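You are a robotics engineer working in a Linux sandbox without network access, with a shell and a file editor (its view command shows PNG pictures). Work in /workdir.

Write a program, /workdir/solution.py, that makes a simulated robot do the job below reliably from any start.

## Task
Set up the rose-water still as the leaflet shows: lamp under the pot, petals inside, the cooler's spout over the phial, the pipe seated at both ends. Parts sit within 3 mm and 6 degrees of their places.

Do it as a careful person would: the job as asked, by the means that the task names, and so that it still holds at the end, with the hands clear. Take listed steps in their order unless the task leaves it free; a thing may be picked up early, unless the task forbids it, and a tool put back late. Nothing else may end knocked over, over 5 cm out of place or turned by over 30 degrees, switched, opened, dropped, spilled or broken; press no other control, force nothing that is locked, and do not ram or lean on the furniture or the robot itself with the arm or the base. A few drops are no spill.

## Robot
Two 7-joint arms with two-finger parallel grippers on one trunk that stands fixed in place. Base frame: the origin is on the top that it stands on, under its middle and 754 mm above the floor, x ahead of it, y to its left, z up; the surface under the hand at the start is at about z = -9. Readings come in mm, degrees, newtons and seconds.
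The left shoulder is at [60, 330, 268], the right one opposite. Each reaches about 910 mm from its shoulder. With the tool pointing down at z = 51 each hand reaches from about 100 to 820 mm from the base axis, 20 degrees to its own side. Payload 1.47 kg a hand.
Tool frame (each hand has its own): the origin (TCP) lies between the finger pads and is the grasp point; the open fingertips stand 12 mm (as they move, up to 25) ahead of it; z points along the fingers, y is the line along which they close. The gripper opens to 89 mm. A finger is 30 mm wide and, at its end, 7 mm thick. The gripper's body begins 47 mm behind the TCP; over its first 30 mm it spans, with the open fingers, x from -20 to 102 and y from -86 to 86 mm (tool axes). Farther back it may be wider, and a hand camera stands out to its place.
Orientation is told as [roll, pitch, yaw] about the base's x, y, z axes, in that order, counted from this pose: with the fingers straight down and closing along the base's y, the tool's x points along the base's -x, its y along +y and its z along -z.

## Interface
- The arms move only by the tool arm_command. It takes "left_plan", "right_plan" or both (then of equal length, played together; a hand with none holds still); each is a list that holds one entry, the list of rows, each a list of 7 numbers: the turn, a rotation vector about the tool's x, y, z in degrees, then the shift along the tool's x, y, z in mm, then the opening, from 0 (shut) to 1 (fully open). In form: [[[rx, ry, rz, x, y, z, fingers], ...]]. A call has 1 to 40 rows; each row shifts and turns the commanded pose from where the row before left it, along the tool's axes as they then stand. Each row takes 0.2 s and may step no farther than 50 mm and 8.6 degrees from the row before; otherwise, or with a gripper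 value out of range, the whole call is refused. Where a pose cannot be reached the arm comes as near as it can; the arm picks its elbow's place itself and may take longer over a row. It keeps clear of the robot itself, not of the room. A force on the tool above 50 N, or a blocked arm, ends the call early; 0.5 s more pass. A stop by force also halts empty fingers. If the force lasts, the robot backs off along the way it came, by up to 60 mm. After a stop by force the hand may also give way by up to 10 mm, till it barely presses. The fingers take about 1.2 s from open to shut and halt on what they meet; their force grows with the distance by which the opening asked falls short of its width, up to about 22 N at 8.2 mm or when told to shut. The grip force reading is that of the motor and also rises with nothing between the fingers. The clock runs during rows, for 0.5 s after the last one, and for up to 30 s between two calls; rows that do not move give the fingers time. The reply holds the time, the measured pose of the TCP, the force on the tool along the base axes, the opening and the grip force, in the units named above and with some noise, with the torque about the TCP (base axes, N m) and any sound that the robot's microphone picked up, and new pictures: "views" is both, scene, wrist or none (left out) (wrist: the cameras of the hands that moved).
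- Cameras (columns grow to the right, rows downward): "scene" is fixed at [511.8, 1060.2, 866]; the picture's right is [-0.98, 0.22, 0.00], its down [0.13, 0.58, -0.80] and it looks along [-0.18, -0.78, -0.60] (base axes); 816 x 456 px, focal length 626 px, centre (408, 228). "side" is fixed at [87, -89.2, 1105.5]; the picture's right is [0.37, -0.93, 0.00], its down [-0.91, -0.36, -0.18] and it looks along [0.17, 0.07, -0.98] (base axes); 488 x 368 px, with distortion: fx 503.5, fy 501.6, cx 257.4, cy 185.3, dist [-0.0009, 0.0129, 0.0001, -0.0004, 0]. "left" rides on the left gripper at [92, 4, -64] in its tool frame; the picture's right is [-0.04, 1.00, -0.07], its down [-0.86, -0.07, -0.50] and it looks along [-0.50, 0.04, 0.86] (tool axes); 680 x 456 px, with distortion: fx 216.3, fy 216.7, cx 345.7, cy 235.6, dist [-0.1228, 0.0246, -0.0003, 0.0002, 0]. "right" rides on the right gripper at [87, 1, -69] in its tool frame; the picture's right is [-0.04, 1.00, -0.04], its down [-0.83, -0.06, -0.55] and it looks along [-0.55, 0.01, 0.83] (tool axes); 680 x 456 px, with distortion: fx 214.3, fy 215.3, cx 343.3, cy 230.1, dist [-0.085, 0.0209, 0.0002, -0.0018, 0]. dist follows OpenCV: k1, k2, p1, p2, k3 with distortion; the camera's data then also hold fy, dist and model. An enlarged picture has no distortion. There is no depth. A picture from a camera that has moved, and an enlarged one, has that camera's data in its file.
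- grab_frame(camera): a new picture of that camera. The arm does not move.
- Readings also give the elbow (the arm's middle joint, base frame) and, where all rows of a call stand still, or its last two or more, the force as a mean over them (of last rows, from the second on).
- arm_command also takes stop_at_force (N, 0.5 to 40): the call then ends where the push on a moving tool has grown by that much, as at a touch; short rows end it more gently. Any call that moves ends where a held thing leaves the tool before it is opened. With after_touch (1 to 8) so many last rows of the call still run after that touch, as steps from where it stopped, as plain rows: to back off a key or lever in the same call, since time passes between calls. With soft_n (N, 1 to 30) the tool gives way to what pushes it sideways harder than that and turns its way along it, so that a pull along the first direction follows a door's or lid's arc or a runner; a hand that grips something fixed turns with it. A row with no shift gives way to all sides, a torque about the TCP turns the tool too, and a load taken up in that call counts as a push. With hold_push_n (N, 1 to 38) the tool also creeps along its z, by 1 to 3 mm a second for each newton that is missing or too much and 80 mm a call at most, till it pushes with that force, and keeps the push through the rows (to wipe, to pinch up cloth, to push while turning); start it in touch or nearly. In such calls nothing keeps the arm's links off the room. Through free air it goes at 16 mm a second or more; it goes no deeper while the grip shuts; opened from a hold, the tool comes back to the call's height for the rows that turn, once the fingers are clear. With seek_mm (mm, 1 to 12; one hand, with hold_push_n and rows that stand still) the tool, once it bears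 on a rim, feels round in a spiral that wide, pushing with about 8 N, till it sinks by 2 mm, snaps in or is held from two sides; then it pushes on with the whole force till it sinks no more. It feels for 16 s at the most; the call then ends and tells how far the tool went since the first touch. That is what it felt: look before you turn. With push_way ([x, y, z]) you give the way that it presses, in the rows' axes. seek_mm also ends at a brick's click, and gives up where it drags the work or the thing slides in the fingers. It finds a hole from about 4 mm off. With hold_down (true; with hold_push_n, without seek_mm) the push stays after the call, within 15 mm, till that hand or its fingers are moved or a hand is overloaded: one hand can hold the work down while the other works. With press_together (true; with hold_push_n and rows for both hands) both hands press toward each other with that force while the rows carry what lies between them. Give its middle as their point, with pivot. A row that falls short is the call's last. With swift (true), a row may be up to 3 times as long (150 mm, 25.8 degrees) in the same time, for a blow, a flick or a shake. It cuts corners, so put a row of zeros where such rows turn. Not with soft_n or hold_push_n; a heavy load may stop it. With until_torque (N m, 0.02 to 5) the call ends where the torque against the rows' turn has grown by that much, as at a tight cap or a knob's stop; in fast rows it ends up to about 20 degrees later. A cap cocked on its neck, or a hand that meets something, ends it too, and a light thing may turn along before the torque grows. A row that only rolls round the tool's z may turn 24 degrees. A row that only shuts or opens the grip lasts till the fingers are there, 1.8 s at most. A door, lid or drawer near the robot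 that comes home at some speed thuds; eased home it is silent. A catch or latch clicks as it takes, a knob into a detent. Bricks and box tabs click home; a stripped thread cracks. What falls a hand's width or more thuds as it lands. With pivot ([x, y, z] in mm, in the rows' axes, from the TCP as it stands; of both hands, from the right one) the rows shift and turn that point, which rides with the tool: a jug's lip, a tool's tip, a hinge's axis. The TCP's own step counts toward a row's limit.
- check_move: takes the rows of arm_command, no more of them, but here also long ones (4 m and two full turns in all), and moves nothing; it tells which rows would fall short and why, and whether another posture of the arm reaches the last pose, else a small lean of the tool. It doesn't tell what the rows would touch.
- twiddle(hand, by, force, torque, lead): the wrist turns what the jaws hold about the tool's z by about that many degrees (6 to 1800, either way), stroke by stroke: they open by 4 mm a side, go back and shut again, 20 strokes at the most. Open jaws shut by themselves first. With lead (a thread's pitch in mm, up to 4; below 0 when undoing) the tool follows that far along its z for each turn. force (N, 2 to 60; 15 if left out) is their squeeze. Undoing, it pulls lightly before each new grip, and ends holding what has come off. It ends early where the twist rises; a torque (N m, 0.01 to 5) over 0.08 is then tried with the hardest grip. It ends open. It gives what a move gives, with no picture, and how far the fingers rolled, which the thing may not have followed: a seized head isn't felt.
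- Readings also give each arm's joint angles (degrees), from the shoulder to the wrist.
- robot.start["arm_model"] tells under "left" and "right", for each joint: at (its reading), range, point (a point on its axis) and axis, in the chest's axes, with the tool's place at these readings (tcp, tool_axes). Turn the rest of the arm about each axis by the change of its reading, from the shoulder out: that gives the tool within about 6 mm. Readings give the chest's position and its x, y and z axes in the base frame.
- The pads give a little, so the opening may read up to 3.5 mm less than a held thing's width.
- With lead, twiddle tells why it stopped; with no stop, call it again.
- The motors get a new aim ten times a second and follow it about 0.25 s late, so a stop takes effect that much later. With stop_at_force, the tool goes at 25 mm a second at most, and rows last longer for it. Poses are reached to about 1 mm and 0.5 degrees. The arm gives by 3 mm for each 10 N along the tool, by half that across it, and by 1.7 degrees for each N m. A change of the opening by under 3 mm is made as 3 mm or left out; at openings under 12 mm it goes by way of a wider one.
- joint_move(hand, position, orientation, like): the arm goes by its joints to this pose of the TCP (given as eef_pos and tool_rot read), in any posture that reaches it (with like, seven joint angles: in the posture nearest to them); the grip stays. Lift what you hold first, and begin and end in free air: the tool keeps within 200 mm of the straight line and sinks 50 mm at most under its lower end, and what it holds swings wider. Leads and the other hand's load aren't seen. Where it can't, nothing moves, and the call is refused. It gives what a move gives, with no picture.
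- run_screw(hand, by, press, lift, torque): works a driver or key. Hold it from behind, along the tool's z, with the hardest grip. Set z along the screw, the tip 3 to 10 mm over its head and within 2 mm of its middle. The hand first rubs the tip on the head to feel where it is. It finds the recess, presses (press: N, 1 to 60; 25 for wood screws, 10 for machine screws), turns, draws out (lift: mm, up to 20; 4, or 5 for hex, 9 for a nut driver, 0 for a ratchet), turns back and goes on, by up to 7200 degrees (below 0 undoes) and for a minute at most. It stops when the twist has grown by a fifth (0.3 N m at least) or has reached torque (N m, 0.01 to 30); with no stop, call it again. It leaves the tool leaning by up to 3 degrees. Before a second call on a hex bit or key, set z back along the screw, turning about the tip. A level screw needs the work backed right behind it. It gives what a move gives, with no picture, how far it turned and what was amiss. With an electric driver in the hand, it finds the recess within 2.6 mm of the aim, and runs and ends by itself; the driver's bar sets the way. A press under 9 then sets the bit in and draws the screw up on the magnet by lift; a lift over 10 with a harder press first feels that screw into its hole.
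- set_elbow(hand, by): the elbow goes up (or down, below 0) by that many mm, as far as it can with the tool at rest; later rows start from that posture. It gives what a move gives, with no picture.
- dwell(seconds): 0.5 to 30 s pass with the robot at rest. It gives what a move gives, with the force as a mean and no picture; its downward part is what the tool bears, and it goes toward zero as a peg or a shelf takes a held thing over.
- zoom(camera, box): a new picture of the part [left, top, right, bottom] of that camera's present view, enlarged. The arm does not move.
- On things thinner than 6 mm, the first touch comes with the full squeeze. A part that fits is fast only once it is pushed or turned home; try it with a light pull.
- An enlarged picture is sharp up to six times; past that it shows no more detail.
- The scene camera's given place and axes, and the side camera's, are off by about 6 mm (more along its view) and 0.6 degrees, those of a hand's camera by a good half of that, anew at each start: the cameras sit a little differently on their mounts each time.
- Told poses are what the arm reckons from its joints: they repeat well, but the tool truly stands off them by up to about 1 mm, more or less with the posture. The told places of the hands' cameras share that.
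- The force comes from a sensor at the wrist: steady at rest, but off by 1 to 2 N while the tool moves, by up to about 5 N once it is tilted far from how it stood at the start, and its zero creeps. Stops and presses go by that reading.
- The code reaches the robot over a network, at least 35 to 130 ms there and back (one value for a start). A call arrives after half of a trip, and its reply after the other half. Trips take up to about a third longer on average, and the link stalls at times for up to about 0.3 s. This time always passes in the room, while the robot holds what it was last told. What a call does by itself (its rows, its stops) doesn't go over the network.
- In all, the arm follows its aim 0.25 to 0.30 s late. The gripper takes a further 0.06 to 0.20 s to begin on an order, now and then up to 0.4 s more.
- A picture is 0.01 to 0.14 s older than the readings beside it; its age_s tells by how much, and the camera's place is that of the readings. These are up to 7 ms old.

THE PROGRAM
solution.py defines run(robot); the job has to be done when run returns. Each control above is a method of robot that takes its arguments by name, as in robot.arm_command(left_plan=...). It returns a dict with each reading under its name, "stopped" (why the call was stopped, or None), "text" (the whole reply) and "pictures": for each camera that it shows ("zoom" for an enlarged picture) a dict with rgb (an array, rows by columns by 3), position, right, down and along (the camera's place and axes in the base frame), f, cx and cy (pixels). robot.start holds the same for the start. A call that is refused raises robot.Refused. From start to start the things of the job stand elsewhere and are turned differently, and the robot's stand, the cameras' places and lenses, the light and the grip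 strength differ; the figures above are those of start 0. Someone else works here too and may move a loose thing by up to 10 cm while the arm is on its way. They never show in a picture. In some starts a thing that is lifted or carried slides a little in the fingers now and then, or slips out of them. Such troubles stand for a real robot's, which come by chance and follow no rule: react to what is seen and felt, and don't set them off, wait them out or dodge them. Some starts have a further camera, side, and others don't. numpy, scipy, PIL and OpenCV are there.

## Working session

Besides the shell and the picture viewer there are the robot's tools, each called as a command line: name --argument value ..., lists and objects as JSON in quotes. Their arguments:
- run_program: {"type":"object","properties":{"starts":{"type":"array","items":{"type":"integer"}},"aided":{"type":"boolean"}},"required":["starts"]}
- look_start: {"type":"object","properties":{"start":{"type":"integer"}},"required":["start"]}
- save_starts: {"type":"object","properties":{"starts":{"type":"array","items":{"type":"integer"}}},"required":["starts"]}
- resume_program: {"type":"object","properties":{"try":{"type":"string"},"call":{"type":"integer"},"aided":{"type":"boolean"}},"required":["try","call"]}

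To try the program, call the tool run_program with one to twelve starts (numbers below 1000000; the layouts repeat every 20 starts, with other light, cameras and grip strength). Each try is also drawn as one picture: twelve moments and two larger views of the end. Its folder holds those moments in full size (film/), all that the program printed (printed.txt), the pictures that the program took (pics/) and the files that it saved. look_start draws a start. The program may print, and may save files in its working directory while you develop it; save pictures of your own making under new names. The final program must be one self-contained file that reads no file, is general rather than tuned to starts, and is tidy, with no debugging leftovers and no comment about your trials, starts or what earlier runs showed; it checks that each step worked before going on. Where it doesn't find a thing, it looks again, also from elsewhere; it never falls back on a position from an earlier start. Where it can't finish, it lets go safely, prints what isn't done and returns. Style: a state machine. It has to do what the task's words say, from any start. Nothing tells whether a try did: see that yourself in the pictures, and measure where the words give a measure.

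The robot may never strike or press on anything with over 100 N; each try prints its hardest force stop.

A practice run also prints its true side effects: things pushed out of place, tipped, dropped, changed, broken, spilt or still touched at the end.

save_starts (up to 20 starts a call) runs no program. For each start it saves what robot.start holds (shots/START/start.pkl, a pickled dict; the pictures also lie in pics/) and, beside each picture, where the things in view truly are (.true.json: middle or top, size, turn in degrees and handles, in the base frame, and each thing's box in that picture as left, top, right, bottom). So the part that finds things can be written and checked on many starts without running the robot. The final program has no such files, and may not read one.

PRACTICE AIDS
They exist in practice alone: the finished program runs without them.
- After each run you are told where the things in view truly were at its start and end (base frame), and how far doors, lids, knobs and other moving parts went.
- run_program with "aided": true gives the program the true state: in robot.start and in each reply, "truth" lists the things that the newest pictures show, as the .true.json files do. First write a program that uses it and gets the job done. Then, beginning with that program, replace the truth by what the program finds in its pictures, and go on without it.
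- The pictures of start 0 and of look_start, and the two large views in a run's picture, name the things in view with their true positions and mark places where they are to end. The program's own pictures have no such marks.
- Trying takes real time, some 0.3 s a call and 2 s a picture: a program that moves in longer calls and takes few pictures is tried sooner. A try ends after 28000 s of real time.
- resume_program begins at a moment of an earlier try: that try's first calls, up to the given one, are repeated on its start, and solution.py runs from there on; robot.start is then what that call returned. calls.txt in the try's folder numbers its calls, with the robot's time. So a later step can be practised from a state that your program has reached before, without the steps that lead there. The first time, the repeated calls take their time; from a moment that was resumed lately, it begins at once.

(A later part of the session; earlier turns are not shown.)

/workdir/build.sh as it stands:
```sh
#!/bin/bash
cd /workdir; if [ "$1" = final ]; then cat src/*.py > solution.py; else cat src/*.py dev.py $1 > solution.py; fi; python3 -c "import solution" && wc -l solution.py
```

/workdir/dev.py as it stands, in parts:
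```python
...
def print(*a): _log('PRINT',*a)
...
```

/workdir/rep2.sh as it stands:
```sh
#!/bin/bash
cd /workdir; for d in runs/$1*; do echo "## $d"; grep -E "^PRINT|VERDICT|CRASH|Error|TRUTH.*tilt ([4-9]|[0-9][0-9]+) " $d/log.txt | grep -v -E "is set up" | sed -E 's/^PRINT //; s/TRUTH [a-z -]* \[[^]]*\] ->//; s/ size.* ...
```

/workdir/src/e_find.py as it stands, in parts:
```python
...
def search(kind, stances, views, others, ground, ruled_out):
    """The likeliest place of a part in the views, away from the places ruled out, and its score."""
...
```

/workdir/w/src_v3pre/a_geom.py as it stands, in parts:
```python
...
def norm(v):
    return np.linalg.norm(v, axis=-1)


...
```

run_program --starts '[414,406,401,408]' --aided true

```text
start 414: the program ran to its end; ended at 659 s after 452 calls; force stops 0; side effects: none; picture: runs/044_start414/film.png
truly, at the start (base frame, mm): still stand middle [251.0, 82.0, 43.0], turned 81.0 degrees; spirit lamp middle [207.0, 477.0, 26.0], turned 50.0 degrees; blue phial middle [256.0, -277.0, 37.0], turned 49.0 degrees; copper still pot middle [329.0, 455.0, 56.0], turned 103.0 degrees; petal basket middle [181.0, 312.0, 38.0], turned 26.0 degrees; onion dome middle [282.0, 343.0, 39.0], turned 47.0 degrees; coil cooler middle [372.0, -128.0, 61.0], turned -13.0 degrees; swan-neck pipe middle [441.0, -210.0, 40.0], turned -80.0 degrees; pipe board middle [358.0, -225.0, 16.0], turned -80.0 degrees; still leaflet middle [587.0, 127.0, 130.0], turned -82.0 degrees; pot board middle [280.0, 383.0, 3.0], turned -84.0 degrees; small yellow t-shirt middle [534.0, 482.0, 31.0], its own corners (two of the hem, then the upper outer ends) [[612.0, 495.0, 0.0], [541.0, 479.0, 0.0], [474.0, 574.0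, 0.0], [597.0, 411.0, 0.0]], the middle of its top edge [448.0, 495.0, 4.0], 20% lying open
truly, at the end (base frame, mm): still stand middle [251.0, 82.0, 43.0], turned 81.0 degrees; spirit lamp middle [238.0, 3.0, 34.0], turned -95.0 degrees; blue phial middle [268.0, 185.0, 46.0], turned 115.0 degrees; copper still pot middle [238.0, 4.0, 104.0], turned 18.0 degrees; petal basket middle [238.0, 3.0, 140.0], turned -28.0 degrees; onion dome middle [237.0, 3.0, 173.0], turned -37.0 degrees; coil cooler middle [262.0, 145.0, 136.0], turned 81.0 degrees; swan-neck pipe middle [248.0, 65.0, 211.0], turned 80.0 degrees

start 406: the program ran to its end; ended at 768 s after 508 calls; force stops 0; side effects: none; picture: runs/044_start406/film.png
truly, at the start (base frame, mm): still stand middle [214.0, 130.0, 42.0], turned 89.0 degrees; spirit lamp middle [213.0, 504.0, 24.0], turned 81.0 degrees; blue phial middle [215.0, -335.0, 15.0], turned 180.0 degrees; copper still pot middle [372.0, 531.0, 55.0], turned 156.0 degrees; petal basket middle [210.0, 386.0, 37.0], turned 96.0 degrees; onion dome middle [303.0, 345.0, 38.0], turned 110.0 degrees; coil cooler middle [284.0, -96.0, 62.0], turned 157.0 degrees; swan-neck pipe middle [406.0, -160.0, 39.0], turned -83.0 degrees; pipe board middle [319.0, -170.0, 14.0], turned -83.0 degrees; still leaflet middle [588.0, 203.0, 121.0], turned -86.0 degrees; pot board middle [275.0, 436.0, 0.0], turned -79.0 degrees; small yellow t-shirt middle [541.0, 519.0, 28.0], its own corners (two of the hem, then the upper outer ends) [[620.0, 529.0, -3.0], [548.0, 516.0, -3.0], [485.0, 614.0, -3.0], [601.0, 446.0, -3.0]], the middle of its top edge [456.0, 535.0, 1.0], 20% lying open
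truly, at the end (base frame, mm): still stand middle [214.0, 130.0, 42.0], turned 89.0 degrees; spirit lamp middle [214.0, 48.0, 33.0], turned -99.0 degrees; blue phial middle [215.0, 239.0, 45.0], turned 50.0 degrees; copper still pot middle [213.0, 47.0, 106.0], turned 124.0 degrees; petal basket middle [214.0, 47.0, 144.0], turned 7.0 degrees; onion dome middle [214.0, 46.0, 178.0], turned 49.0 degrees; coil cooler middle [215.0, 197.0, 140.0], turned 88.0 degrees; swan-neck pipe middle [214.0, 112.0, 219.0], turned 90.0 degrees

start 401: the program ran to its end; ended at 809 s after 598 calls; force stops 0; side effects: none; picture: runs/044_start401/film.png
truly, at the start (base frame, mm): still stand middle [256.0, 149.0, 37.0], turned -4.0 degrees; spirit lamp middle [267.0, 550.0, 18.0], turned -4.0 degrees; blue phial middle [140.0, -208.0, 23.0], turned -67.0 degrees; copper still pot middle [406.0, 535.0, 50.0], turned 124.0 degrees; petal basket middle [258.0, 391.0, 31.0], turned -47.0 degrees; onion dome middle [366.0, 395.0, 32.0], turned 69.0 degrees; coil cooler middle [292.0, -96.0, 56.0], turned -9.0 degrees; swan-neck pipe middle [385.0, -119.0, 33.0], turned -90.0 degrees; pipe board middle [298.0, -120.0, 9.0], turned -90.0 degrees; small yellow t-shirt middle [612.0, 536.0, 23.0], its own corners (two of the hem, then the upper outer ends) [[692.0, 533.0, -7.0], [619.0, 532.0, -7.0], [572.0, 639.0, -8.0], [660.0, 454.0, -8.0]], the middle of its top edge [531.0, 566.0, -4.0], 20% lying open; still leaflet middle [579.0, 155.0, 123.0], turned -96.0 degrees; pot board middle [346.0, 484.0, -5.0], turned -99.0 degrees
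truly, at the end (base frame, mm): still stand middle [256.0, 149.0, 37.0], turned -4.0 degrees; spirit lamp middle [174.0, 155.0, 27.0], turned -7.0 degrees; blue phial middle [364.0, 141.0, 40.0], turned -151.0 degrees; copper still pot middle [174.0, 156.0, 100.0], turned -30.0 degrees; petal basket middle [173.0, 157.0, 138.0], turned -120.0 degrees; onion dome middle [173.0, 156.0, 172.0], turned -10.0 degrees; coil cooler middle [323.0, 145.0, 134.0], turned -2.0 degrees; swan-neck pipe middle [239.0, 151.0, 212.0], turned -4.0 degrees

start 408: the program ran to its end; ended at 678 s after 467 calls; force stops 0; side effects: none; picture: runs/044_start408/film.png
truly, at the start (base frame, mm): still stand middle [272.0, 41.0, 46.0], turned -128.0 degrees; spirit lamp middle [231.0, 412.0, 28.0], turned 128.0 degrees; blue phial middle [242.0, -404.0, 32.0], turned 121.0 degrees; copper still pot middle [352.0, 401.0, 59.0], turned -152.0 degrees; petal basket middle [248.0, 310.0, 41.0], turned -145.0 degrees; onion dome middle [341.0, 265.0, 42.0], turned 88.0 degrees; coil cooler middle [277.0, -225.0, 65.0], turned 114.0 degrees; swan-neck pipe middle [358.0, -250.0, 42.0], turned -89.0 degrees; still leaflet middle [572.0, 64.0, 132.0], turned -95.0 degrees; pipe board middle [271.0, -252.0, 18.0], turned -89.0 degrees; pot board middle [316.0, 342.0, 4.0], turned -87.0 degrees
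truly, at the end (base frame, mm): still stand middle [272.0, 41.0, 46.0], turned -128.0 degrees; spirit lamp middle [323.0, 106.0, 36.0], turned -91.0 degrees; blue phial middle [206.0, -44.0, 49.0], turned -152.0 degrees; copper still pot middle [323.0, 106.0, 109.0], turned 139.0 degrees; petal basket middle [323.0, 105.0, 147.0], turned 175.0 degrees; onion dome middle [323.0, 106.0, 181.0], turned 64.0 degrees; coil cooler middle [232.0, -11.0, 142.0], turned -128.0 degrees; swan-neck pipe middle [284.0, 55.0, 221.0], turned -128.0 degrees
```

```bash
cd /workdir && ./rep2.sh 044 16 130
```

```text
## runs/044_start401
SHIFT lamp [41. 40.  0.]
      2 lamp: the stand is not where it was
SHIFT pot [  9. -77.   0.]
pot: the stand seems to have moved
pot: the stand is not where it was
dome: the carry was stopped in row 7 (left hand): the held thing left the tool; the commanded pose is now the measured one
dome: the carry was stopped in row 8 (left hand): the held thing left the tool; the commanded pose is now the measured one
cooler: it does not seem to sit in its place
VERDICT lamp:0.5/0 phial:0.8/0 pot:0.8/1 basket:1.9/1 dome:1.5/1 cooler:1.6/2 pipe:0.8/0 OK t=808.7
## runs/044_start406
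SHIFT lamp [ 26. -69.   0.]
lamp: the stand seems to have moved
lamp: the stand is not where it was
SHIFT pot [-66.  24.   0.]
      2 pot: the stand is not where it was
VERDICT lamp:1.8/0 phial:0.7/0 pot:1/1 basket:1.2/1 dome:1.8/1 cooler:1.1/1 pipe:1.5/1 OK t=767.5
## runs/044_start408
SHIFT lamp [-58.  49.   0.]
lamp: the stand seems to have moved
lamp: the stand is not where it was
SHIFT cooler [  4. -77.   0.]
cooler: the stand seems to have moved
cooler: the stand is not where it was
VERDICT lamp:0.3/0 phial:1.3/0 pot:0.5/0 basket:1/0 dome:1.2/0 cooler:1.1/0 pipe:1.7/0 OK t=677.5
## runs/044_start414
SHIFT lamp [-47.  -5.   0.]
lamp: the stand seems to have moved
lamp: the stand is not where it was
SHIFT dome [-53.  33.   0.]
dome: the stand seems to have moved
dome: the stand is not where it was
VERDICT lamp:1.1/0 phial:0.7/0 pot:0.9/1 basket:0.8/1 dome:1.9/1 cooler:0.8/0 pipe:1/1 OK t=658.6
```

```bash
cd /workdir && python3 - <<'E'
import glob,re,numpy as np
D={}
for f in sorted(glob.glob('runs/0[2-4]*/log.txt')):
    if int(f[5:8])<24: continue
    for l in open(f):
        if l.startswith('VERDICT'):
            v=re.findall(r'(\w+):([\d.]+)/(\d+)',l)
            if len(v)==7 and max(float(x[1]) for x in v)<6:
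                for n,d,a in v: D.setdefault(n,[]).append((float(d),float(a)))
for n,v in D.items():
    v=np.array(v); print(n,len(v),np.percentile(v[:,0],[50,90,100]).round(1),np.sort(v[:,0])[-4:],v[:,1].max())
E
cat w/ends.py; cat w/lint.py
```

```text
lamp 63 [1.  1.7 2. ] [1.8 1.8 1.9 2. ] 0.0
phial 63 [1.  1.5 1.9] [1.6 1.7 1.8 1.9] 0.0
pot 63 [0.8 1.4 1.6] [1.4 1.5 1.5 1.6] 3.0
basket 63 [1.2 1.7 2. ] [1.8 1.9 2.  2. ] 3.0
dome 63 [1.4 2.2 3.3] [2.4 2.4 2.7 3.3] 3.0
cooler 63 [1.1 1.6 1.9] [1.8 1.9 1.9 1.9] 3.0
pipe 63 [1.1 1.7 2.2] [1.7 2.1 2.1 2.2] 2.0
import sys,json,glob,numpy as np
G=dict(lamp=(-85,37.5),phial=(112,50.5),pot=(-85,112.5),basket=(-85,151.5),dome=(-85,186),cooler=(68.5,147.3),pipe=(-17.5,228))
def scale(l):
    for f in glob.glob(f'/workdir/shots/{l}/**/*.true.json',recursive=True):
        d=json.load(open(f))
        for t in (d['things'] if isinstance(d,dict) else d):
            if t['name']=='still stand': return max(t['size'])/300
for line in sys.stdin:
    v=[float(x) for x in line.replace(';',' ').split()]
    if not v: continue
    n=int(v[0]); s=scale(n%20); st=np.array(v[1:4]); yaw=v[4]; P=np.array(v[5:26]).reshape(7,3); cy,py=v[26:28]
    a=np.radians(-yaw); R=np.array([[np.cos(a),-np.sin(a),0],[np.sin(a),np.cos(a),0],[0,0,1]])
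    e=[np.linalg.norm(R@(p-st)-np.array([x,0,z-48])*s) for p,(x,z) in zip(P,G.values())]
    w=lambda d:abs((d+180)%360-180)
    print(n,f's={s:.3f}',' '.join(f'{k}:{x:.1f}' for k,x in zip(G,e)),'yaw',w(cy-yaw),w(py-yaw),'OK' if max(e)<3 and max(w(cy-yaw),w(py-yaw))<6 else 'BAD')
import ast,collections,re,builtins
src=open('/workdir/solution.py').read(); t=ast.parse(src)
words=collections.Counter(re.findall(r'[A-Za-z_]\w*',src))
top=set()
for n in t.body:
    if isinstance(n,(ast.FunctionDef,ast.ClassDef)): top.add(n.name)
    elif isinstance(n,(ast.Import,ast.ImportFrom)): top|={(a.asname or a.name) for a in n.names}
    elif isinstance(n,ast.Assign): top|={x.id for tt in n.targets for x in ast.walk(tt) if isinstance(x,ast.Name)}
loads=collections.Counter(x.id for x in ast.walk(t) if isinstance(x,ast.Name) and isinstance(x.ctx,ast.Load))
print('unused top',[n for n in top if not loads[n]])
al=collections.Counter(x.attr for x in ast.walk(t) if isinstance(x,ast.Attribute) and isinstance(x.ctx,ast.Load))
print('unused attrs',{x.attr for x in ast.walk(t) if isinstance(x,ast.Attribute) and isinstance(x.ctx,ast.Store) and not al[x.attr]})
print('unused methods',[f.name for c in t.body if isinstance(c,ast.ClassDef) for f in c.body if isinstance(f,ast.FunctionDef) and not al[f.name] and not f.name.startswith(('__','do_'))])
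for f in ast.walk(t):
    if isinstance(f,ast.FunctionDef):
        st={x.id for x in ast.walk(f) if isinstance(x,ast.Name) and isinstance(x.ctx,ast.Store)}|{a.arg for a in f.args.args}
        ld={x.id for x in ast.walk(f) if isinstance(x,ast.Name) and isinstance(x.ctx,ast.Load)}
        u=st-ld-{'_','self'}; sh=st&(top|set(dir(builtins)))-{'_'}
        if u or sh: print(f.name,'unused',u,'shadows',sh)
        if f.end_lineno-f.lineno>34: print('long',f.name,f.end_lineno-f.lineno)
print('blank runs',[src[:m.start()].count('\n') for m in re.finditer(r'\n{4,}',src)])
```

```bash
cd /workdir && python3 - <<'E'
import glob,re,numpy as np
R=[]
for f in sorted(glob.glob('runs/0[2-4]*/log.txt')):
    if int(f[5:8])<24: continue
    t=open(f).read(); m=re.search(r'VERDICT.*pot:([\d.]+)/(\d+).*dome:([\d.]+)/',t)
    s=re.findall(r'seated pot (\w+) \[(.*?)\] tilt ([\d.]+)',t); d=re.findall(r'seated dome (\w+) \[(.*?)\] tilt ([\d.]+)',t)
    if m and s and d and float(m[3])<6: R.append((float(m[3]),f[5:-8],m[2],[x[2] for x in s][-6:],np.linalg.norm(np.array(d[-1][1].split(),float)).round(1)))
for r in sorted(R)[-9:]: print(r)
print(np.percentile([float(r[3][-1]) for r in R],[50,90,95,100]))
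E
```

```text
(2.0, '026_start127', '0', ['0.6', '0.2'], np.float64(1.8))
(2.2, '025_start118', '1', ['1.2', '1.1'], np.float64(0.8))
(2.2, '034_start306', '1', ['0.9', '1.8'], np.float64(1.6))
(2.2, '034_start308', '1', ['1.1', '1.1'], np.float64(1.3))
(2.4, '024_start101', '1', ['0.8', '1.0'], np.float64(0.8))
(2.4, '026_start135', '0', ['0.4', '1.0', '1.1', '0.2'], np.float64(0.9))
(2.4, '034_start310', '2', ['3.0', '2.0', '2.0', '0.8'], np.float64(0.8))
(2.7, '024_start107', '0', ['0.8', '1.5'], np.float64(1.8))
(3.3, '043_start403', '1', ['0.7', '0.9', '1.1', '1.2', '1.6', '0.8'], np.float64(0.9))
[0.9   1.87  2.185 2.6  ]
```

```bash
cd /workdir && ./build.sh final && python3 w/lint.py && awk 'length>120' solution.py; grep -n -i -E "truth|pickle|open\(|debug|trial|start [0-9]" solution.py; cp solution.py w/final_v3.py; rm -rf w/src_v3; cp -r src w/src_v3; head -30 solution.py
```

```text
1863 solution.py
unused top ['run']
unused attrs set()
unused methods []
blank runs []
"""Sets up the rose-water still.

A state machine (class Job) takes the parts in the leaflet's order. It finds each one by fitting its outline to
the hand cameras' pictures, picks a grasp that also suits the seat, measures how the part sits in the fingers,
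lowers it by feel, and looks whether it is seated before it goes on. Lengths are in mm, angles in degrees.
"""

from collections import Counter
from contextlib import suppress
from copy import copy
from dataclasses import dataclass, replace
from enum import Enum, auto
from functools import cached_property, reduce
from itertools import chain, cycle, islice, product
from typing import Callable, NamedTuple

import cv2
import numpy as np
from scipy.spatial import Delaunay, cKDTree
from scipy.spatial.transform import Rotation

# ---------------------------------------------------------------- geometry

X, Y, Z = np.eye(3)
FINGERS_DOWN = np.diag([-1.0, 1.0, -1.0])


def unit(v):
    v = np.asarray(v, float)
    return v / np.maximum(np.linalg.norm(v, axis=-1, keepdims=True), 1e-12)
```

run_program --starts '[612340,87561,430982,759203,21644,968125,345786,580067,194428,826909,473150,58391]'

```text
start 612340: the program ran to its end; ended at 563 s after 370 calls; force stops 0; side effects: none; picture: runs/045_start612340/film.png
truly, at the start (base frame, mm): still stand middle [229.0, -32.0, 36.0], turned 23.0 degrees; spirit lamp middle [215.0, 384.0, 13.0], turned -113.0 degrees; blue phial middle [186.0, -383.0, 25.0], turned 62.0 degrees; copper still pot middle [430.0, 298.0, 48.0], turned 5.0 degrees; petal basket middle [299.0, 215.0, 30.0], turned -140.0 degrees; onion dome middle [373.0, 179.0, 31.0], turned -57.0 degrees; coil cooler middle [283.0, -237.0, 54.0], turned 145.0 degrees; swan-neck pipe middle [421.0, -333.0, 32.0], turned -91.0 degrees; still leaflet middle [618.0, -35.0, 114.0], turned -89.0 degrees; pipe board middle [336.0, -331.0, 8.0], turned -91.0 degrees; pot board middle [357.0, 254.0, -5.0], turned -93.0 degrees; small yellow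 t-shirt middle [614.0, 339.0, 23.0], its own corners (two of the hem, then the upper outer ends) [[693.0, 341.0, -8.0], [621.0, 335.0, -8.0], [567.0, 439.0, -8.0], [667.0, 261.0, -8.0]], the middle of its top edge [531.0, 363.0, -4.0], 20% lying open
truly, at the end (base frame, mm): still stand middle [229.0, -32.0, 36.0], turned 23.0 degrees; spirit lamp middle [155.0, -64.0, 26.0], turned 135.0 degrees; blue phial middle [326.0, 10.0, 39.0], turned 115.0 degrees; copper still pot middle [155.0, -63.0, 97.0], turned -48.0 degrees; petal basket middle [155.0, -62.0, 134.0], turned -159.0 degrees; onion dome middle [156.0, -63.0, 167.0], turned -95.0 degrees; coil cooler middle [289.0, -7.0, 130.0], turned 21.0 degrees; swan-neck pipe middle [215.0, -38.0, 206.0], turned 23.0 degrees
The still is set up.

start 87561: the program ran to its end; ended at 547 s after 367 calls; force stops 0; side effects: none; picture: runs/045_start87561/film.png
truly, at the start (base frame, mm): still stand middle [256.0, 149.0, 37.0], turned -4.0 degrees; spirit lamp middle [267.0, 550.0, 18.0], turned -4.0 degrees; blue phial middle [140.0, -208.0, 23.0], turned -67.0 degrees; copper still pot middle [406.0, 535.0, 50.0], turned 124.0 degrees; petal basket middle [258.0, 391.0, 31.0], turned -47.0 degrees; onion dome middle [366.0, 395.0, 32.0], turned 69.0 degrees; coil cooler middle [292.0, -96.0, 56.0], turned -9.0 degrees; swan-neck pipe middle [385.0, -119.0, 33.0], turned -90.0 degrees; pipe board middle [298.0, -120.0, 9.0], turned -90.0 degrees; still leaflet middle [579.0, 155.0, 123.0], turned -96.0 degrees; pot board middle [346.0, 484.0, -5.0], turned -99.0 degrees; small yellow t-shirt middle [612.0, 536.0, 23.0], its own corners (two of the hem, then the upper outer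 ends) [[692.0, 533.0, -7.0], [619.0, 532.0, -7.0], [572.0, 639.0, -8.0], [660.0, 454.0, -8.0]], the middle of its top edge [531.0, 566.0, -4.0], 20% lying open; folded teal t-shirt middle [574.0, -72.0, -170.0], turned 176.0 degrees
truly, at the end (base frame, mm): still stand middle [256.0, 149.0, 37.0], turned -4.0 degrees; spirit lamp middle [174.0, 156.0, 27.0], turned -82.0 degrees; blue phial middle [364.0, 142.0, 40.0], turned -148.0 degrees; copper still pot middle [173.0, 156.0, 100.0], turned 75.0 degrees; petal basket middle [173.0, 155.0, 138.0], turned -125.0 degrees; onion dome middle [173.0, 156.0, 172.0], turned 4.0 degrees; coil cooler middle [321.0, 144.0, 134.0], turned -5.0 degrees; swan-neck pipe middle [237.0, 151.0, 212.0], turned -4.0 degrees
The still is set up.

start 430982: the program ran to its end; ended at 520 s after 360 calls; force stops 0; side effects: none; picture: runs/045_start430982/film.png
truly, at the start (base frame, mm): still stand middle [278.0, -35.0, 41.0], turned -174.0 degrees; spirit lamp middle [183.0, 429.0, 22.0], turned 109.0 degrees; blue phial middle [226.0, -277.0, 34.0], turned 113.0 degrees; copper still pot middle [308.0, 490.0, 49.0], turned 12.0 degrees; petal basket middle [234.0, 340.0, 35.0], turned 40.0 degrees; onion dome middle [322.0, 352.0, 36.0], turned -110.0 degrees; coil cooler middle [347.0, -149.0, 59.0], turned 106.0 degrees; swan-neck pipe middle [429.0, -221.0, 37.0], turned -87.0 degrees; still leaflet middle [583.0, 85.0, 119.0], turned -89.0 degrees; pipe board middle [345.0, -226.0, 13.0], turned -87.0 degrees; pot board middle [291.0, 351.0, 0.0], turned -86.0 degrees; small yellow t-shirt middle [548.0, 465.0, 28.0], its own corners (two of the hem, then the upper outer ends)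 [[626.0, 475.0, -2.0], [555.0, 462.0, -2.0], [491.0, 560.0, -3.0], [608.0, 392.0, -3.0]], the middle of its top edge [462.0, 481.0, 1.0], 20% lying open
truly, at the end (base frame, mm): still stand middle [278.0, -35.0, 41.0], turned -174.0 degrees; spirit lamp middle [358.0, -27.0, 32.0], turned -5.0 degrees; blue phial middle [173.0, -46.0, 44.0], turned 134.0 degrees; copper still pot middle [357.0, -27.0, 102.0], turned -129.0 degrees; petal basket middle [358.0, -27.0, 139.0], turned -13.0 degrees; onion dome middle [358.0, -27.0, 171.0], turned -149.0 degrees; coil cooler middle [214.0, -41.0, 134.0], turned -175.0 degrees; swan-neck pipe middle [295.0, -33.0, 210.0], turned -174.0 degrees
The still is set up.

start 759203: the program ran to its end; ended at 632 s after 435 calls; force stops 0; side effects: none; picture: runs/045_start759203/film.png
truly, at the start (base frame, mm): still stand middle [236.0, 65.0, 40.0], turned 166.0 degrees; spirit lamp middle [272.0, 514.0, 21.0], turned 85.0 degrees; blue phial middle [303.0, -277.0, 34.0], turned -158.0 degrees; copper still pot middle [379.0, 545.0, 50.0], turned -99.0 degrees; petal basket middle [293.0, 316.0, 35.0], turned -156.0 degrees; onion dome middle [342.0, 335.0, 36.0], turned -131.0 degrees; coil cooler middle [330.0, -179.0, 59.0], turned -65.0 degrees; swan-neck pipe middle [414.0, -182.0, 37.0], turned -84.0 degrees; pipe board middle [327.0, -191.0, 12.0], turned -84.0 degrees; still leaflet middle [587.0, 92.0, 121.0], turned -93.0 degrees
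truly, at the end (base frame, mm): still stand middle [236.0, 65.0, 40.0], turned 166.0 degrees; spirit lamp middle [317.0, 45.0, 31.0], turned -37.0 degrees; blue phial middle [130.0, 91.0, 43.0], turned 173.0 degrees; copper still pot middle [316.0, 46.0, 104.0], turned 143.0 degrees; petal basket middle [317.0, 45.0, 142.0], turned 160.0 degrees; onion dome middle [316.0, 45.0, 176.0], turned 171.0 degrees; coil cooler middle [170.0, 80.0, 138.0], turned 167.0 degrees; swan-neck pipe middle [252.0, 61.0, 216.0], turned 167.0 degrees
dome: no longer where last seen: dome
The still is set up.

start 21644: the program ran to its end; ended at 543 s after 395 calls; force stops 0; side effects: none; picture: runs/045_start21644/film.png
truly, at the start (base frame, mm): still stand middle [327.0, 74.0, 39.0], turned 161.0 degrees; spirit lamp middle [262.0, 478.0, 20.0], turned -94.0 degrees; blue phial middle [189.0, -321.0, 24.0], turned 85.0 degrees; copper still pot middle [451.0, 488.0, 51.0], turned -117.0 degrees; petal basket middle [314.0, 382.0, 33.0], turned 59.0 degrees; onion dome middle [340.0, 288.0, 34.0], turned -65.0 degrees; coil cooler middle [316.0, -150.0, 57.0], turned -171.0 degrees; swan-neck pipe middle [423.0, -211.0, 35.0], turned -88.0 degrees; pot board middle [352.0, 389.0, -3.0], turned -91.0 degrees; still leaflet middle [617.0, 66.0, 125.0], turned -93.0 degrees; pipe board middle [338.0, -213.0, 11.0], turned -88.0 degrees; small yellow t-shirt middle [622.0, 452.0, 25.0], its own corners (two of the hem, then the upper outer ends) [[702.0, 454.0, -5.0], [629.0, 448.0, -5.0], [577.0, 552.0, -6.0], [675.0, 373.0, -6.0]], the middle of its top edge [540.0, 477.0, -2.0], 20% lying open
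truly, at the end (base frame, mm): still stand middle [327.0, 74.0, 39.0], turned 161.0 degrees; spirit lamp middle [404.0, 48.0, 29.0], turned -176.0 degrees; blue phial middle [226.0, 109.0, 41.0], turned 0.0 degrees; copper still pot middle [404.0, 49.0, 101.0], turned -152.0 degrees; petal basket middle [403.0, 49.0, 138.0], turned 29.0 degrees; onion dome middle [404.0, 48.0, 171.0], turned -99.0 degrees; coil cooler middle [265.0, 95.0, 133.0], turned 161.0 degrees; swan-neck pipe middle [343.0, 68.0, 210.0], turned 161.0 degrees
phial: the carry was stopped in row 20 (right hand): the held thing left the tool; the commanded pose is now the measured one
The still is set up.

start 968125: the program ran to its end; ended at 586 s after 389 calls; force stops 0; side effects: none; picture: runs/045_start968125/film.png
truly, at the start (base frame, mm): still stand middle [321.0, 4.0, 37.0], turned 156.0 degrees; spirit lamp middle [219.0, 417.0, 19.0], turned -142.0 degrees; blue phial middle [303.0, -307.0, 31.0], turned 60.0 degrees; copper still pot middle [440.0, 415.0, 50.0], turned 90.0 degrees; petal basket middle [246.0, 295.0, 32.0], turned -144.0 degrees; onion dome middle [362.0, 282.0, 33.0], turned -11.0 degrees; coil cooler middle [332.0, -204.0, 56.0], turned -26.0 degrees; swan-neck pipe middle [398.0, -238.0, 34.0], turned -98.0 degrees; still leaflet middle [613.0, 38.0, 116.0], turned -90.0 degrees; pipe board middle [314.0, -226.0, 10.0], turned -98.0 degrees; pot board middle [361.0, 378.0, -3.0], turned -96.0 degrees; small yellow t-shirt middle [622.0, 441.0, 25.0], its own corners (two of the hem, then the upper outer ends) [[701.0, 440.0, -6.0], [628.0, 437.0, -6.0], [579.0, 542.0, -6.0], [671.0, 360.0, -6.0]], the middle of its top edge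 [539.0, 469.0, -2.0], 20% lying open
truly, at the end (base frame, mm): still stand middle [321.0, 4.0, 37.0], turned 156.0 degrees; spirit lamp middle [394.0, -29.0, 28.0], turned 153.0 degrees; blue phial middle [225.0, 47.0, 40.0], turned -159.0 degrees; copper still pot middle [394.0, -29.0, 99.0], turned 36.0 degrees; petal basket middle [394.0, -30.0, 135.0], turned 161.0 degrees; onion dome middle [394.0, -29.0, 168.0], turned -39.0 degrees; coil cooler middle [262.0, 31.0, 131.0], turned 155.0 degrees; swan-neck pipe middle [336.0, -3.0, 207.0], turned 156.0 degrees
stand: cannot find the stand
The still is set up.

start 345786: the program ran to its end; ended at 572 s after 394 calls; force stops 0; side effects: none; picture: runs/045_start345786/film.png
truly, at the start (base frame, mm): still stand middle [214.0, 130.0, 42.0], turned 89.0 degrees; spirit lamp middle [213.0, 504.0, 24.0], turned 81.0 degrees; blue phial middle [215.0, -335.0, 15.0], turned 180.0 degrees; copper still pot middle [372.0, 531.0, 55.0], turned 156.0 degrees; petal basket middle [210.0, 386.0, 37.0], turned 96.0 degrees; onion dome middle [303.0, 345.0, 38.0], turned 110.0 degrees; coil cooler middle [284.0, -96.0, 62.0], turned 157.0 degrees; swan-neck pipe middle [406.0, -160.0, 39.0], turned -83.0 degrees; still leaflet middle [588.0, 203.0, 121.0], turned -86.0 degrees; pipe board middle [319.0, -170.0, 14.0], turned -83.0 degrees; pot board middle [275.0, 436.0, 0.0], turned -79.0 degrees; small yellow t-shirt middle [541.0, 519.0, 28.0], its own corners (two of the hem, then the upper outer ends) [[620.0, 529.0, -3.0], [548.0, 516.0, -3.0], [485.0, 614.0, -3.0], [601.0, 446.0, -3.0]], the middle of its top edge [456.0, 535.0, 1.0], 20% lying open
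truly, at the end (base frame, mm): still stand middle [214.0, 130.0, 42.0], turned 89.0 degrees; spirit lamp middle [214.0, 46.0, 33.0], turned -24.0 degrees; blue phial middle [216.0, 239.0, 45.0], turned -42.0 degrees; copper still pot middle [214.0, 47.0, 106.0], turned 66.0 degrees; petal basket middle [214.0, 46.0, 144.0], turned 21.0 degrees; onion dome middle [213.0, 47.0, 178.0], turned 46.0 degrees; coil cooler middle [216.0, 197.0, 140.0], turned 89.0 degrees; swan-neck pipe middle [214.0, 113.0, 219.0], turned 89.0 degrees
The still is set up.

start 580067: the program ran to its end; ended at 513 s after 369 calls; force stops 0; side effects: none; picture: runs/045_start580067/film.png
truly, at the start (base frame, mm): still stand middle [291.0, 122.0, 43.0], turned -143.0 degrees; spirit lamp middle [264.0, 516.0, 25.0], turned 141.0 degrees; blue phial middle [204.0, -261.0, 37.0], turned 165.0 degrees; copper still pot middle [415.0, 451.0, 56.0], turned 2.0 degrees; petal basket middle [216.0, 330.0, 38.0], turned 44.0 degrees; onion dome middle [264.0, 430.0, 39.0], turned 30.0 degrees; coil cooler middle [326.0, -130.0, 61.0], turned 65.0 degrees; swan-neck pipe middle [406.0, -190.0, 40.0], turned -92.0 degrees; still leaflet middle [586.0, 171.0, 123.0], turned -90.0 degrees; pipe board middle [322.0, -187.0, 16.0], turned -92.0 degrees; pot board middle [325.0, 421.0, 3.0], turned -92.0 degrees; small yellow t-shirt middle [600.0, 490.0, 30.0], its own corners (two of the hem, then the upper outer ends) [[679.0, 491.0, 0.0], [606.0, 486.0, 0.0], [555.0, 591.0, 0.0], [651.0, 411.0, 0.0]], the middle of its top edge [517.0, 517.0, 4.0], 20% lying open
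truly, at the end (base frame, mm): still stand middle [291.0, 122.0, 43.0], turned -143.0 degrees; spirit lamp middle [355.0, 170.0, 34.0], turned 73.0 degrees; blue phial middle [208.0, 59.0, 46.0], turned -158.0 degrees; copper still pot middle [355.0, 169.0, 104.0], turned -51.0 degrees; petal basket middle [355.0, 169.0, 141.0], turned 6.0 degrees; onion dome middle [355.0, 170.0, 174.0], turned -10.0 degrees; coil cooler middle [240.0, 83.0, 137.0], turned -144.0 degrees; swan-neck pipe middle [304.0, 132.0, 212.0], turned -142.0 degrees
The still is set up.

start 194428: the program ran to its end; ended at 505 s after 359 calls; force stops 0; side effects: none; picture: runs/045_start194428/film.png
truly, at the start (base frame, mm): still stand middle [272.0, 41.0, 46.0], turned -128.0 degrees; spirit lamp middle [231.0, 412.0, 28.0], turned 128.0 degrees; blue phial middle [242.0, -404.0, 32.0], turned 121.0 degrees; copper still pot middle [352.0, 401.0, 59.0], turned -152.0 degrees; petal basket middle [248.0, 310.0, 41.0], turned -145.0 degrees; onion dome middle [341.0, 265.0, 42.0], turned 88.0 degrees; coil cooler middle [277.0, -225.0, 65.0], turned 114.0 degrees; swan-neck pipe middle [358.0, -250.0, 42.0], turned -89.0 degrees; still leaflet middle [572.0, 64.0, 132.0], turned -95.0 degrees; pipe board middle [271.0, -252.0, 18.0], turned -89.0 degrees; pot board middle [316.0, 342.0, 4.0], turned -87.0 degrees; small yellow t-shirt middle [587.0, 394.0, 32.0], its own corners (two of the hem, then the upper outer ends) [[666.0, 394.0, 1.0], [593.0, 390.0, 1.0], [543.0, 495.0, 1.0], [637.0, 314.0, 1.0]], the middle of its top edge [504.0, 421.0, 5.0], 20% lying open
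truly, at the end (base frame, mm): still stand middle [272.0, 41.0, 46.0], turned -128.0 degrees; spirit lamp middle [323.0, 105.0, 36.0], turned 25.0 degrees; blue phial middle [205.0, -43.0, 49.0], turned -157.0 degrees; copper still pot middle [323.0, 106.0, 109.0], turned 155.0 degrees; petal basket middle [324.0, 106.0, 147.0], turned 177.0 degrees; onion dome middle [324.0, 107.0, 181.0], turned 50.0 degrees; coil cooler middle [231.0, -10.0, 142.0], turned -129.0 degrees; swan-neck pipe middle [282.0, 55.0, 221.0], turned -128.0 degrees
The still is set up.

start 826909: the program ran to its end; ended at 569 s after 408 calls; force stops 0; side effects: none; picture: runs/045_start826909/film.png
truly, at the start (base frame, mm): still stand middle [260.0, -180.0, 43.0], turned 6.0 degrees; spirit lamp middle [172.0, 136.0, 25.0], turned -112.0 degrees; blue phial middle [264.0, -567.0, 29.0], turned -68.0 degrees; copper still pot middle [281.0, 273.0, 56.0], turned -70.0 degrees; petal basket middle [229.0, 73.0, 38.0], turned -9.0 degrees; onion dome middle [317.0, 143.0, 39.0], turned 95.0 degrees; coil cooler middle [326.0, -377.0, 61.0], turned -107.0 degrees; swan-neck pipe middle [441.0, -422.0, 39.0], turned -87.0 degrees; still leaflet middle [592.0, -91.0, 130.0], turned -85.0 degrees; pipe board middle [355.0, -426.0, 15.0], turned -87.0 degrees; pot board middle [272.0, 180.0, 2.0], turned -78.0 degrees
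truly, at the end (base frame, mm): still stand middle [260.0, -180.0, 43.0], turned 6.0 degrees; spirit lamp middle [180.0, -188.0, 34.0], turned -62.0 degrees; blue phial middle [366.0, -169.0, 46.0], turned -7.0 degrees; copper still pot middle [179.0, -188.0, 105.0], turned -95.0 degrees; petal basket middle [179.0, -188.0, 142.0], turned -44.0 degrees; onion dome middle [179.0, -187.0, 175.0], turned 80.0 degrees; coil cooler middle [325.0, -175.0, 137.0], turned 2.0 degrees; swan-neck pipe middle [243.0, -181.0, 214.0], turned 5.0 degrees
dome: the carry was stopped in row 19 (right hand): the held thing left the tool; the commanded pose is now the measured one
cooler: it does not seem to sit in its place
pipe: it does not seem to sit in its place
The still is set up.

start 473150: the program ran to its end; ended at 641 s after 431 calls; force stops 0; side effects: none; picture: runs/045_start473150/film.png
truly, at the start (base frame, mm): still stand middle [362.0, 17.0, 44.0], turned 106.0 degrees; spirit lamp middle [259.0, 412.0, 26.0], turned 52.0 degrees; blue phial middle [202.0, -344.0, 37.0], turned 176.0 degrees; copper still pot middle [407.0, 404.0, 56.0], turned -80.0 degrees; petal basket middle [242.0, 301.0, 38.0], turned 76.0 degrees; onion dome middle [359.0, 282.0, 39.0], turned 106.0 degrees; coil cooler middle [284.0, -204.0, 62.0], turned -87.0 degrees; swan-neck pipe middle [382.0, -277.0, 40.0], turned -92.0 degrees; still leaflet middle [584.0, -30.0, 124.0], turned -96.0 degrees; pipe board middle [297.0, -274.0, 16.0], turned -92.0 degrees; pot board middle [342.0, 337.0, 3.0], turned -97.0 degrees; small yellow t-shirt middle [600.0, 374.0, 31.0], its own corners (two of the hem, then the upper outer ends) [[679.0, 374.0, 1.0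], [606.0, 370.0, 1.0], [556.0, 476.0, 0.0], [650.0, 294.0, 0.0]], the middle of its top edge [517.0, 402.0, 4.0], 20% lying open
truly, at the end (base frame, mm): still stand middle [362.0, 17.0, 44.0], turned 106.0 degrees; spirit lamp middle [383.0, -60.0, 34.0], turned -22.0 degrees; blue phial middle [332.0, 118.0, 47.0], turned -63.0 degrees; copper still pot middle [384.0, -60.0, 105.0], turned -154.0 degrees; petal basket middle [384.0, -60.0, 141.0], turned 33.0 degrees; onion dome middle [383.0, -60.0, 174.0], turned 94.0 degrees; coil cooler middle [343.0, 79.0, 137.0], turned 108.0 degrees; swan-neck pipe middle [366.0, 1.0, 213.0], turned 105.0 degrees
dome: it has moved
dome: it is no longer where it was
The still is set up.

start 58391: the program ran to its end; ended at 548 s after 397 calls; force stops 0; side effects: none; picture: runs/045_start58391/film.png
truly, at the start (base frame, mm): still stand middle [336.0, 88.0, 45.0], turned -156.0 degrees; spirit lamp middle [217.0, 466.0, 26.0], turned 37.0 degrees; blue phial middle [275.0, -370.0, 31.0], turned 82.0 degrees; copper still pot middle [403.0, 463.0, 58.0], turned 127.0 degrees; petal basket middle [234.0, 323.0, 39.0], turned 1.0 degrees; onion dome middle [392.0, 296.0, 40.0], turned -92.0 degrees; coil cooler middle [347.0, -172.0, 64.0], turned -46.0 degrees; swan-neck pipe middle [451.0, -193.0, 41.0], turned -83.0 degrees; still leaflet middle [628.0, 136.0, 124.0], turned -86.0 degrees; pipe board middle [365.0, -203.0, 17.0], turned -83.0 degrees; pot board middle [338.0, 387.0, 3.0], turned -94.0 degrees; small yellow t-shirt middle [604.0, 453.0, 31.0], its own corners (two of the hem, then the upper outer ends) [[683.0, 459.0, 1.0], [611.0, 450.0, 1.0], [553.0, 551.0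, 0.0], [660.0, 377.0, 0.0]], the middle of its top edge [519.0, 474.0, 4.0], 20% lying open
truly, at the end (base frame, mm): still stand middle [336.0, 88.0, 45.0], turned -156.0 degrees; spirit lamp middle [411.0, 122.0, 35.0], turned -58.0 degrees; blue phial middle [236.0, 43.0, 48.0], turned 115.0 degrees; copper still pot middle [411.0, 121.0, 108.0], turned 62.0 degrees; petal basket middle [411.0, 121.0, 146.0], turned -95.0 degrees; onion dome middle [411.0, 122.0, 179.0], turned -109.0 degrees; coil cooler middle [276.0, 61.0, 141.0], turned -155.0 degrees; swan-neck pipe middle [351.0, 96.0, 219.0], turned -155.0 degrees
phial: the carry was stopped in row 5 (right hand): the held thing left the tool; the commanded pose is now the measured one
The still is set up.
```

```bash
cd /workdir && cat > w/e045.txt <<'E'
612340 229 -32 36 23; 155 -64 26; 326 10 39; 155 -63 97; 155 -62 134; 156 -63 167; 289 -7 130; 215 -38 206; 21 23
87561 256 149 37 -4; 174 156 27; 364 142 40; 173 156 100; 173 155 138; 173 156 172; 321 144 134; 237 151 212; -5 -4
430982 278 -35 41 -174; 358 -27 32; 173 -46 44; 357 -27 102; 358 -27 139; 358 -27 171; 214 -41 134; 295 -33 210; -175 -174
759203 236 65 40 166; 317 45 31; 130 91 43; 316 46 104; 317 45 142; 316 45 176; 170 80 138; 252 61 216; 167 167
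21644 327 74 39 161; 404 48 29; 226 109 41; 404 49 101; 403 49 138; 404 48 171; 265 95 133; 343 68 210; 161 161
968125 321 4 37 156; 394 -29 28; 225 47 40; 394 -29 99; 394 -30 135; 394 -29 168; 262 31 131; 336 -3 207; 155 156
345786 214 130 42 89; 214 46 33; 216 239 45; 214 47 106; 214 46 144; 213 47 178; 216 197 140; 214 113 219; 89 89
580067 291 122 43 -143; 355 170 34; 208 59 46; 355 169 104; 355 169 141; 355 170 174; 240 83 137; 304 132 212; -144 -142
194428 272 41 46 -128; 323 105 36; 205 -43 49; 323 106 109; 324 106 147; 324 107 181; 231 -10 142; 282 55 221; -129 -128
826909 260 -180 43 6; 180 -188 34; 366 -169 46; 179 -188 105; 179 -188 142; 179 -187 175; 325 -175 137; 243 -181 214; 2 5
473150 362 17 44 106; 383 -60 34; 332 118 47; 384 -60 105; 384 -60 141; 383 -60 174; 343 79 137; 366 1 213; 108 105
58391 336 88 45 -156; 411 122 35; 236 43 48; 411 121 108; 411 121 146; 411 122 179; 276 61 141; 351 96 219; -155 -155
E
python3 w/ends.py < w/e045.txt
cat > w/last.py <<'E'
import sys,glob,cv2,numpy as np
ims=[]
for d in sorted(glob.glob(f'/workdir/runs/{sys.argv[1]}_*')):
    f=sorted(glob.glob(d+'/pics/*.png')+glob.glob(d+'/pics/*.jpg'))[-1]; im=cv2.resize(cv2.imread(f),(420,282)); cv2.putText(im,d.split('start')[-1],(3,16),0,.6,(0,255,255),2); ims.append(im)
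while len(ims)%4: ims.append(ims[0]*0)
cv2.imwrite('/workdir/w/last_'+sys.argv[1]+'.png',np.vstack([np.hstack(ims[i:i+4]) for i in range(0,len(ims),4)]))
E
python3 w/last.py 045
```

```text
612340 s=0.947 lamp:0.6 phial:1.0 pot:0.5 basket:1.4 dome:1.2 cooler:0.5 pipe:1.4 yaw 2.0 0.0 OK
87561 s=0.970 lamp:1.3 phial:0.9 pot:1.5 basket:1.0 dome:1.8 cooler:1.5 pipe:2.3 yaw 1.0 0.0 OK
430982 s=0.940 lamp:1.1 phial:0.7 pot:0.7 basket:1.0 dome:0.7 cooler:0.8 pipe:0.7 yaw 1.0 0.0 OK
759203 s=0.977 lamp:1.3 phial:0.7 pot:1.6 basket:1.0 dome:1.3 cooler:1.9 pipe:0.6 yaw 1.0 1.0 OK
21644 s=0.953 lamp:0.5 phial:0.5 pot:1.5 basket:1.5 dome:0.7 cooler:0.8 pipe:0.9 yaw 0.0 0.0 OK
968125 s=0.940 lamp:1.0 phial:0.7 pot:1.5 basket:1.7 dome:1.4 cooler:1.1 pipe:0.9 yaw 1.0 0.0 OK
345786 s=0.977 lamp:2.2 phial:0.7 pot:1.8 basket:2.0 dome:1.3 cooler:1.3 pipe:1.2 yaw 0.0 0.0 OK
580067 s=0.937 lamp:0.9 phial:1.0 pot:1.2 basket:1.5 dome:1.8 cooler:1.1 pipe:0.4 yaw 1.0 1.0 OK
194428 s=0.970 lamp:1.0 phial:1.7 pot:0.5 basket:1.4 dome:2.0 cooler:1.4 pipe:0.9 yaw 1.0 0.0 OK
826909 s=0.950 lamp:1.1 phial:0.7 pot:1.1 basket:1.1 dome:1.8 cooler:1.9 pipe:0.9 yaw 4.0 1.0 OK
473150 s=0.937 lamp:1.1 phial:1.3 pot:0.8 basket:0.5 dome:1.3 cooler:1.4 pipe:0.7 yaw 2.0 1.0 OK
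58391 s=0.967 lamp:0.6 phial:1.6 pot:0.8 basket:1.0 dome:0.8 cooler:0.5 pipe:1.2 yaw 1.0 1.0 OK
```

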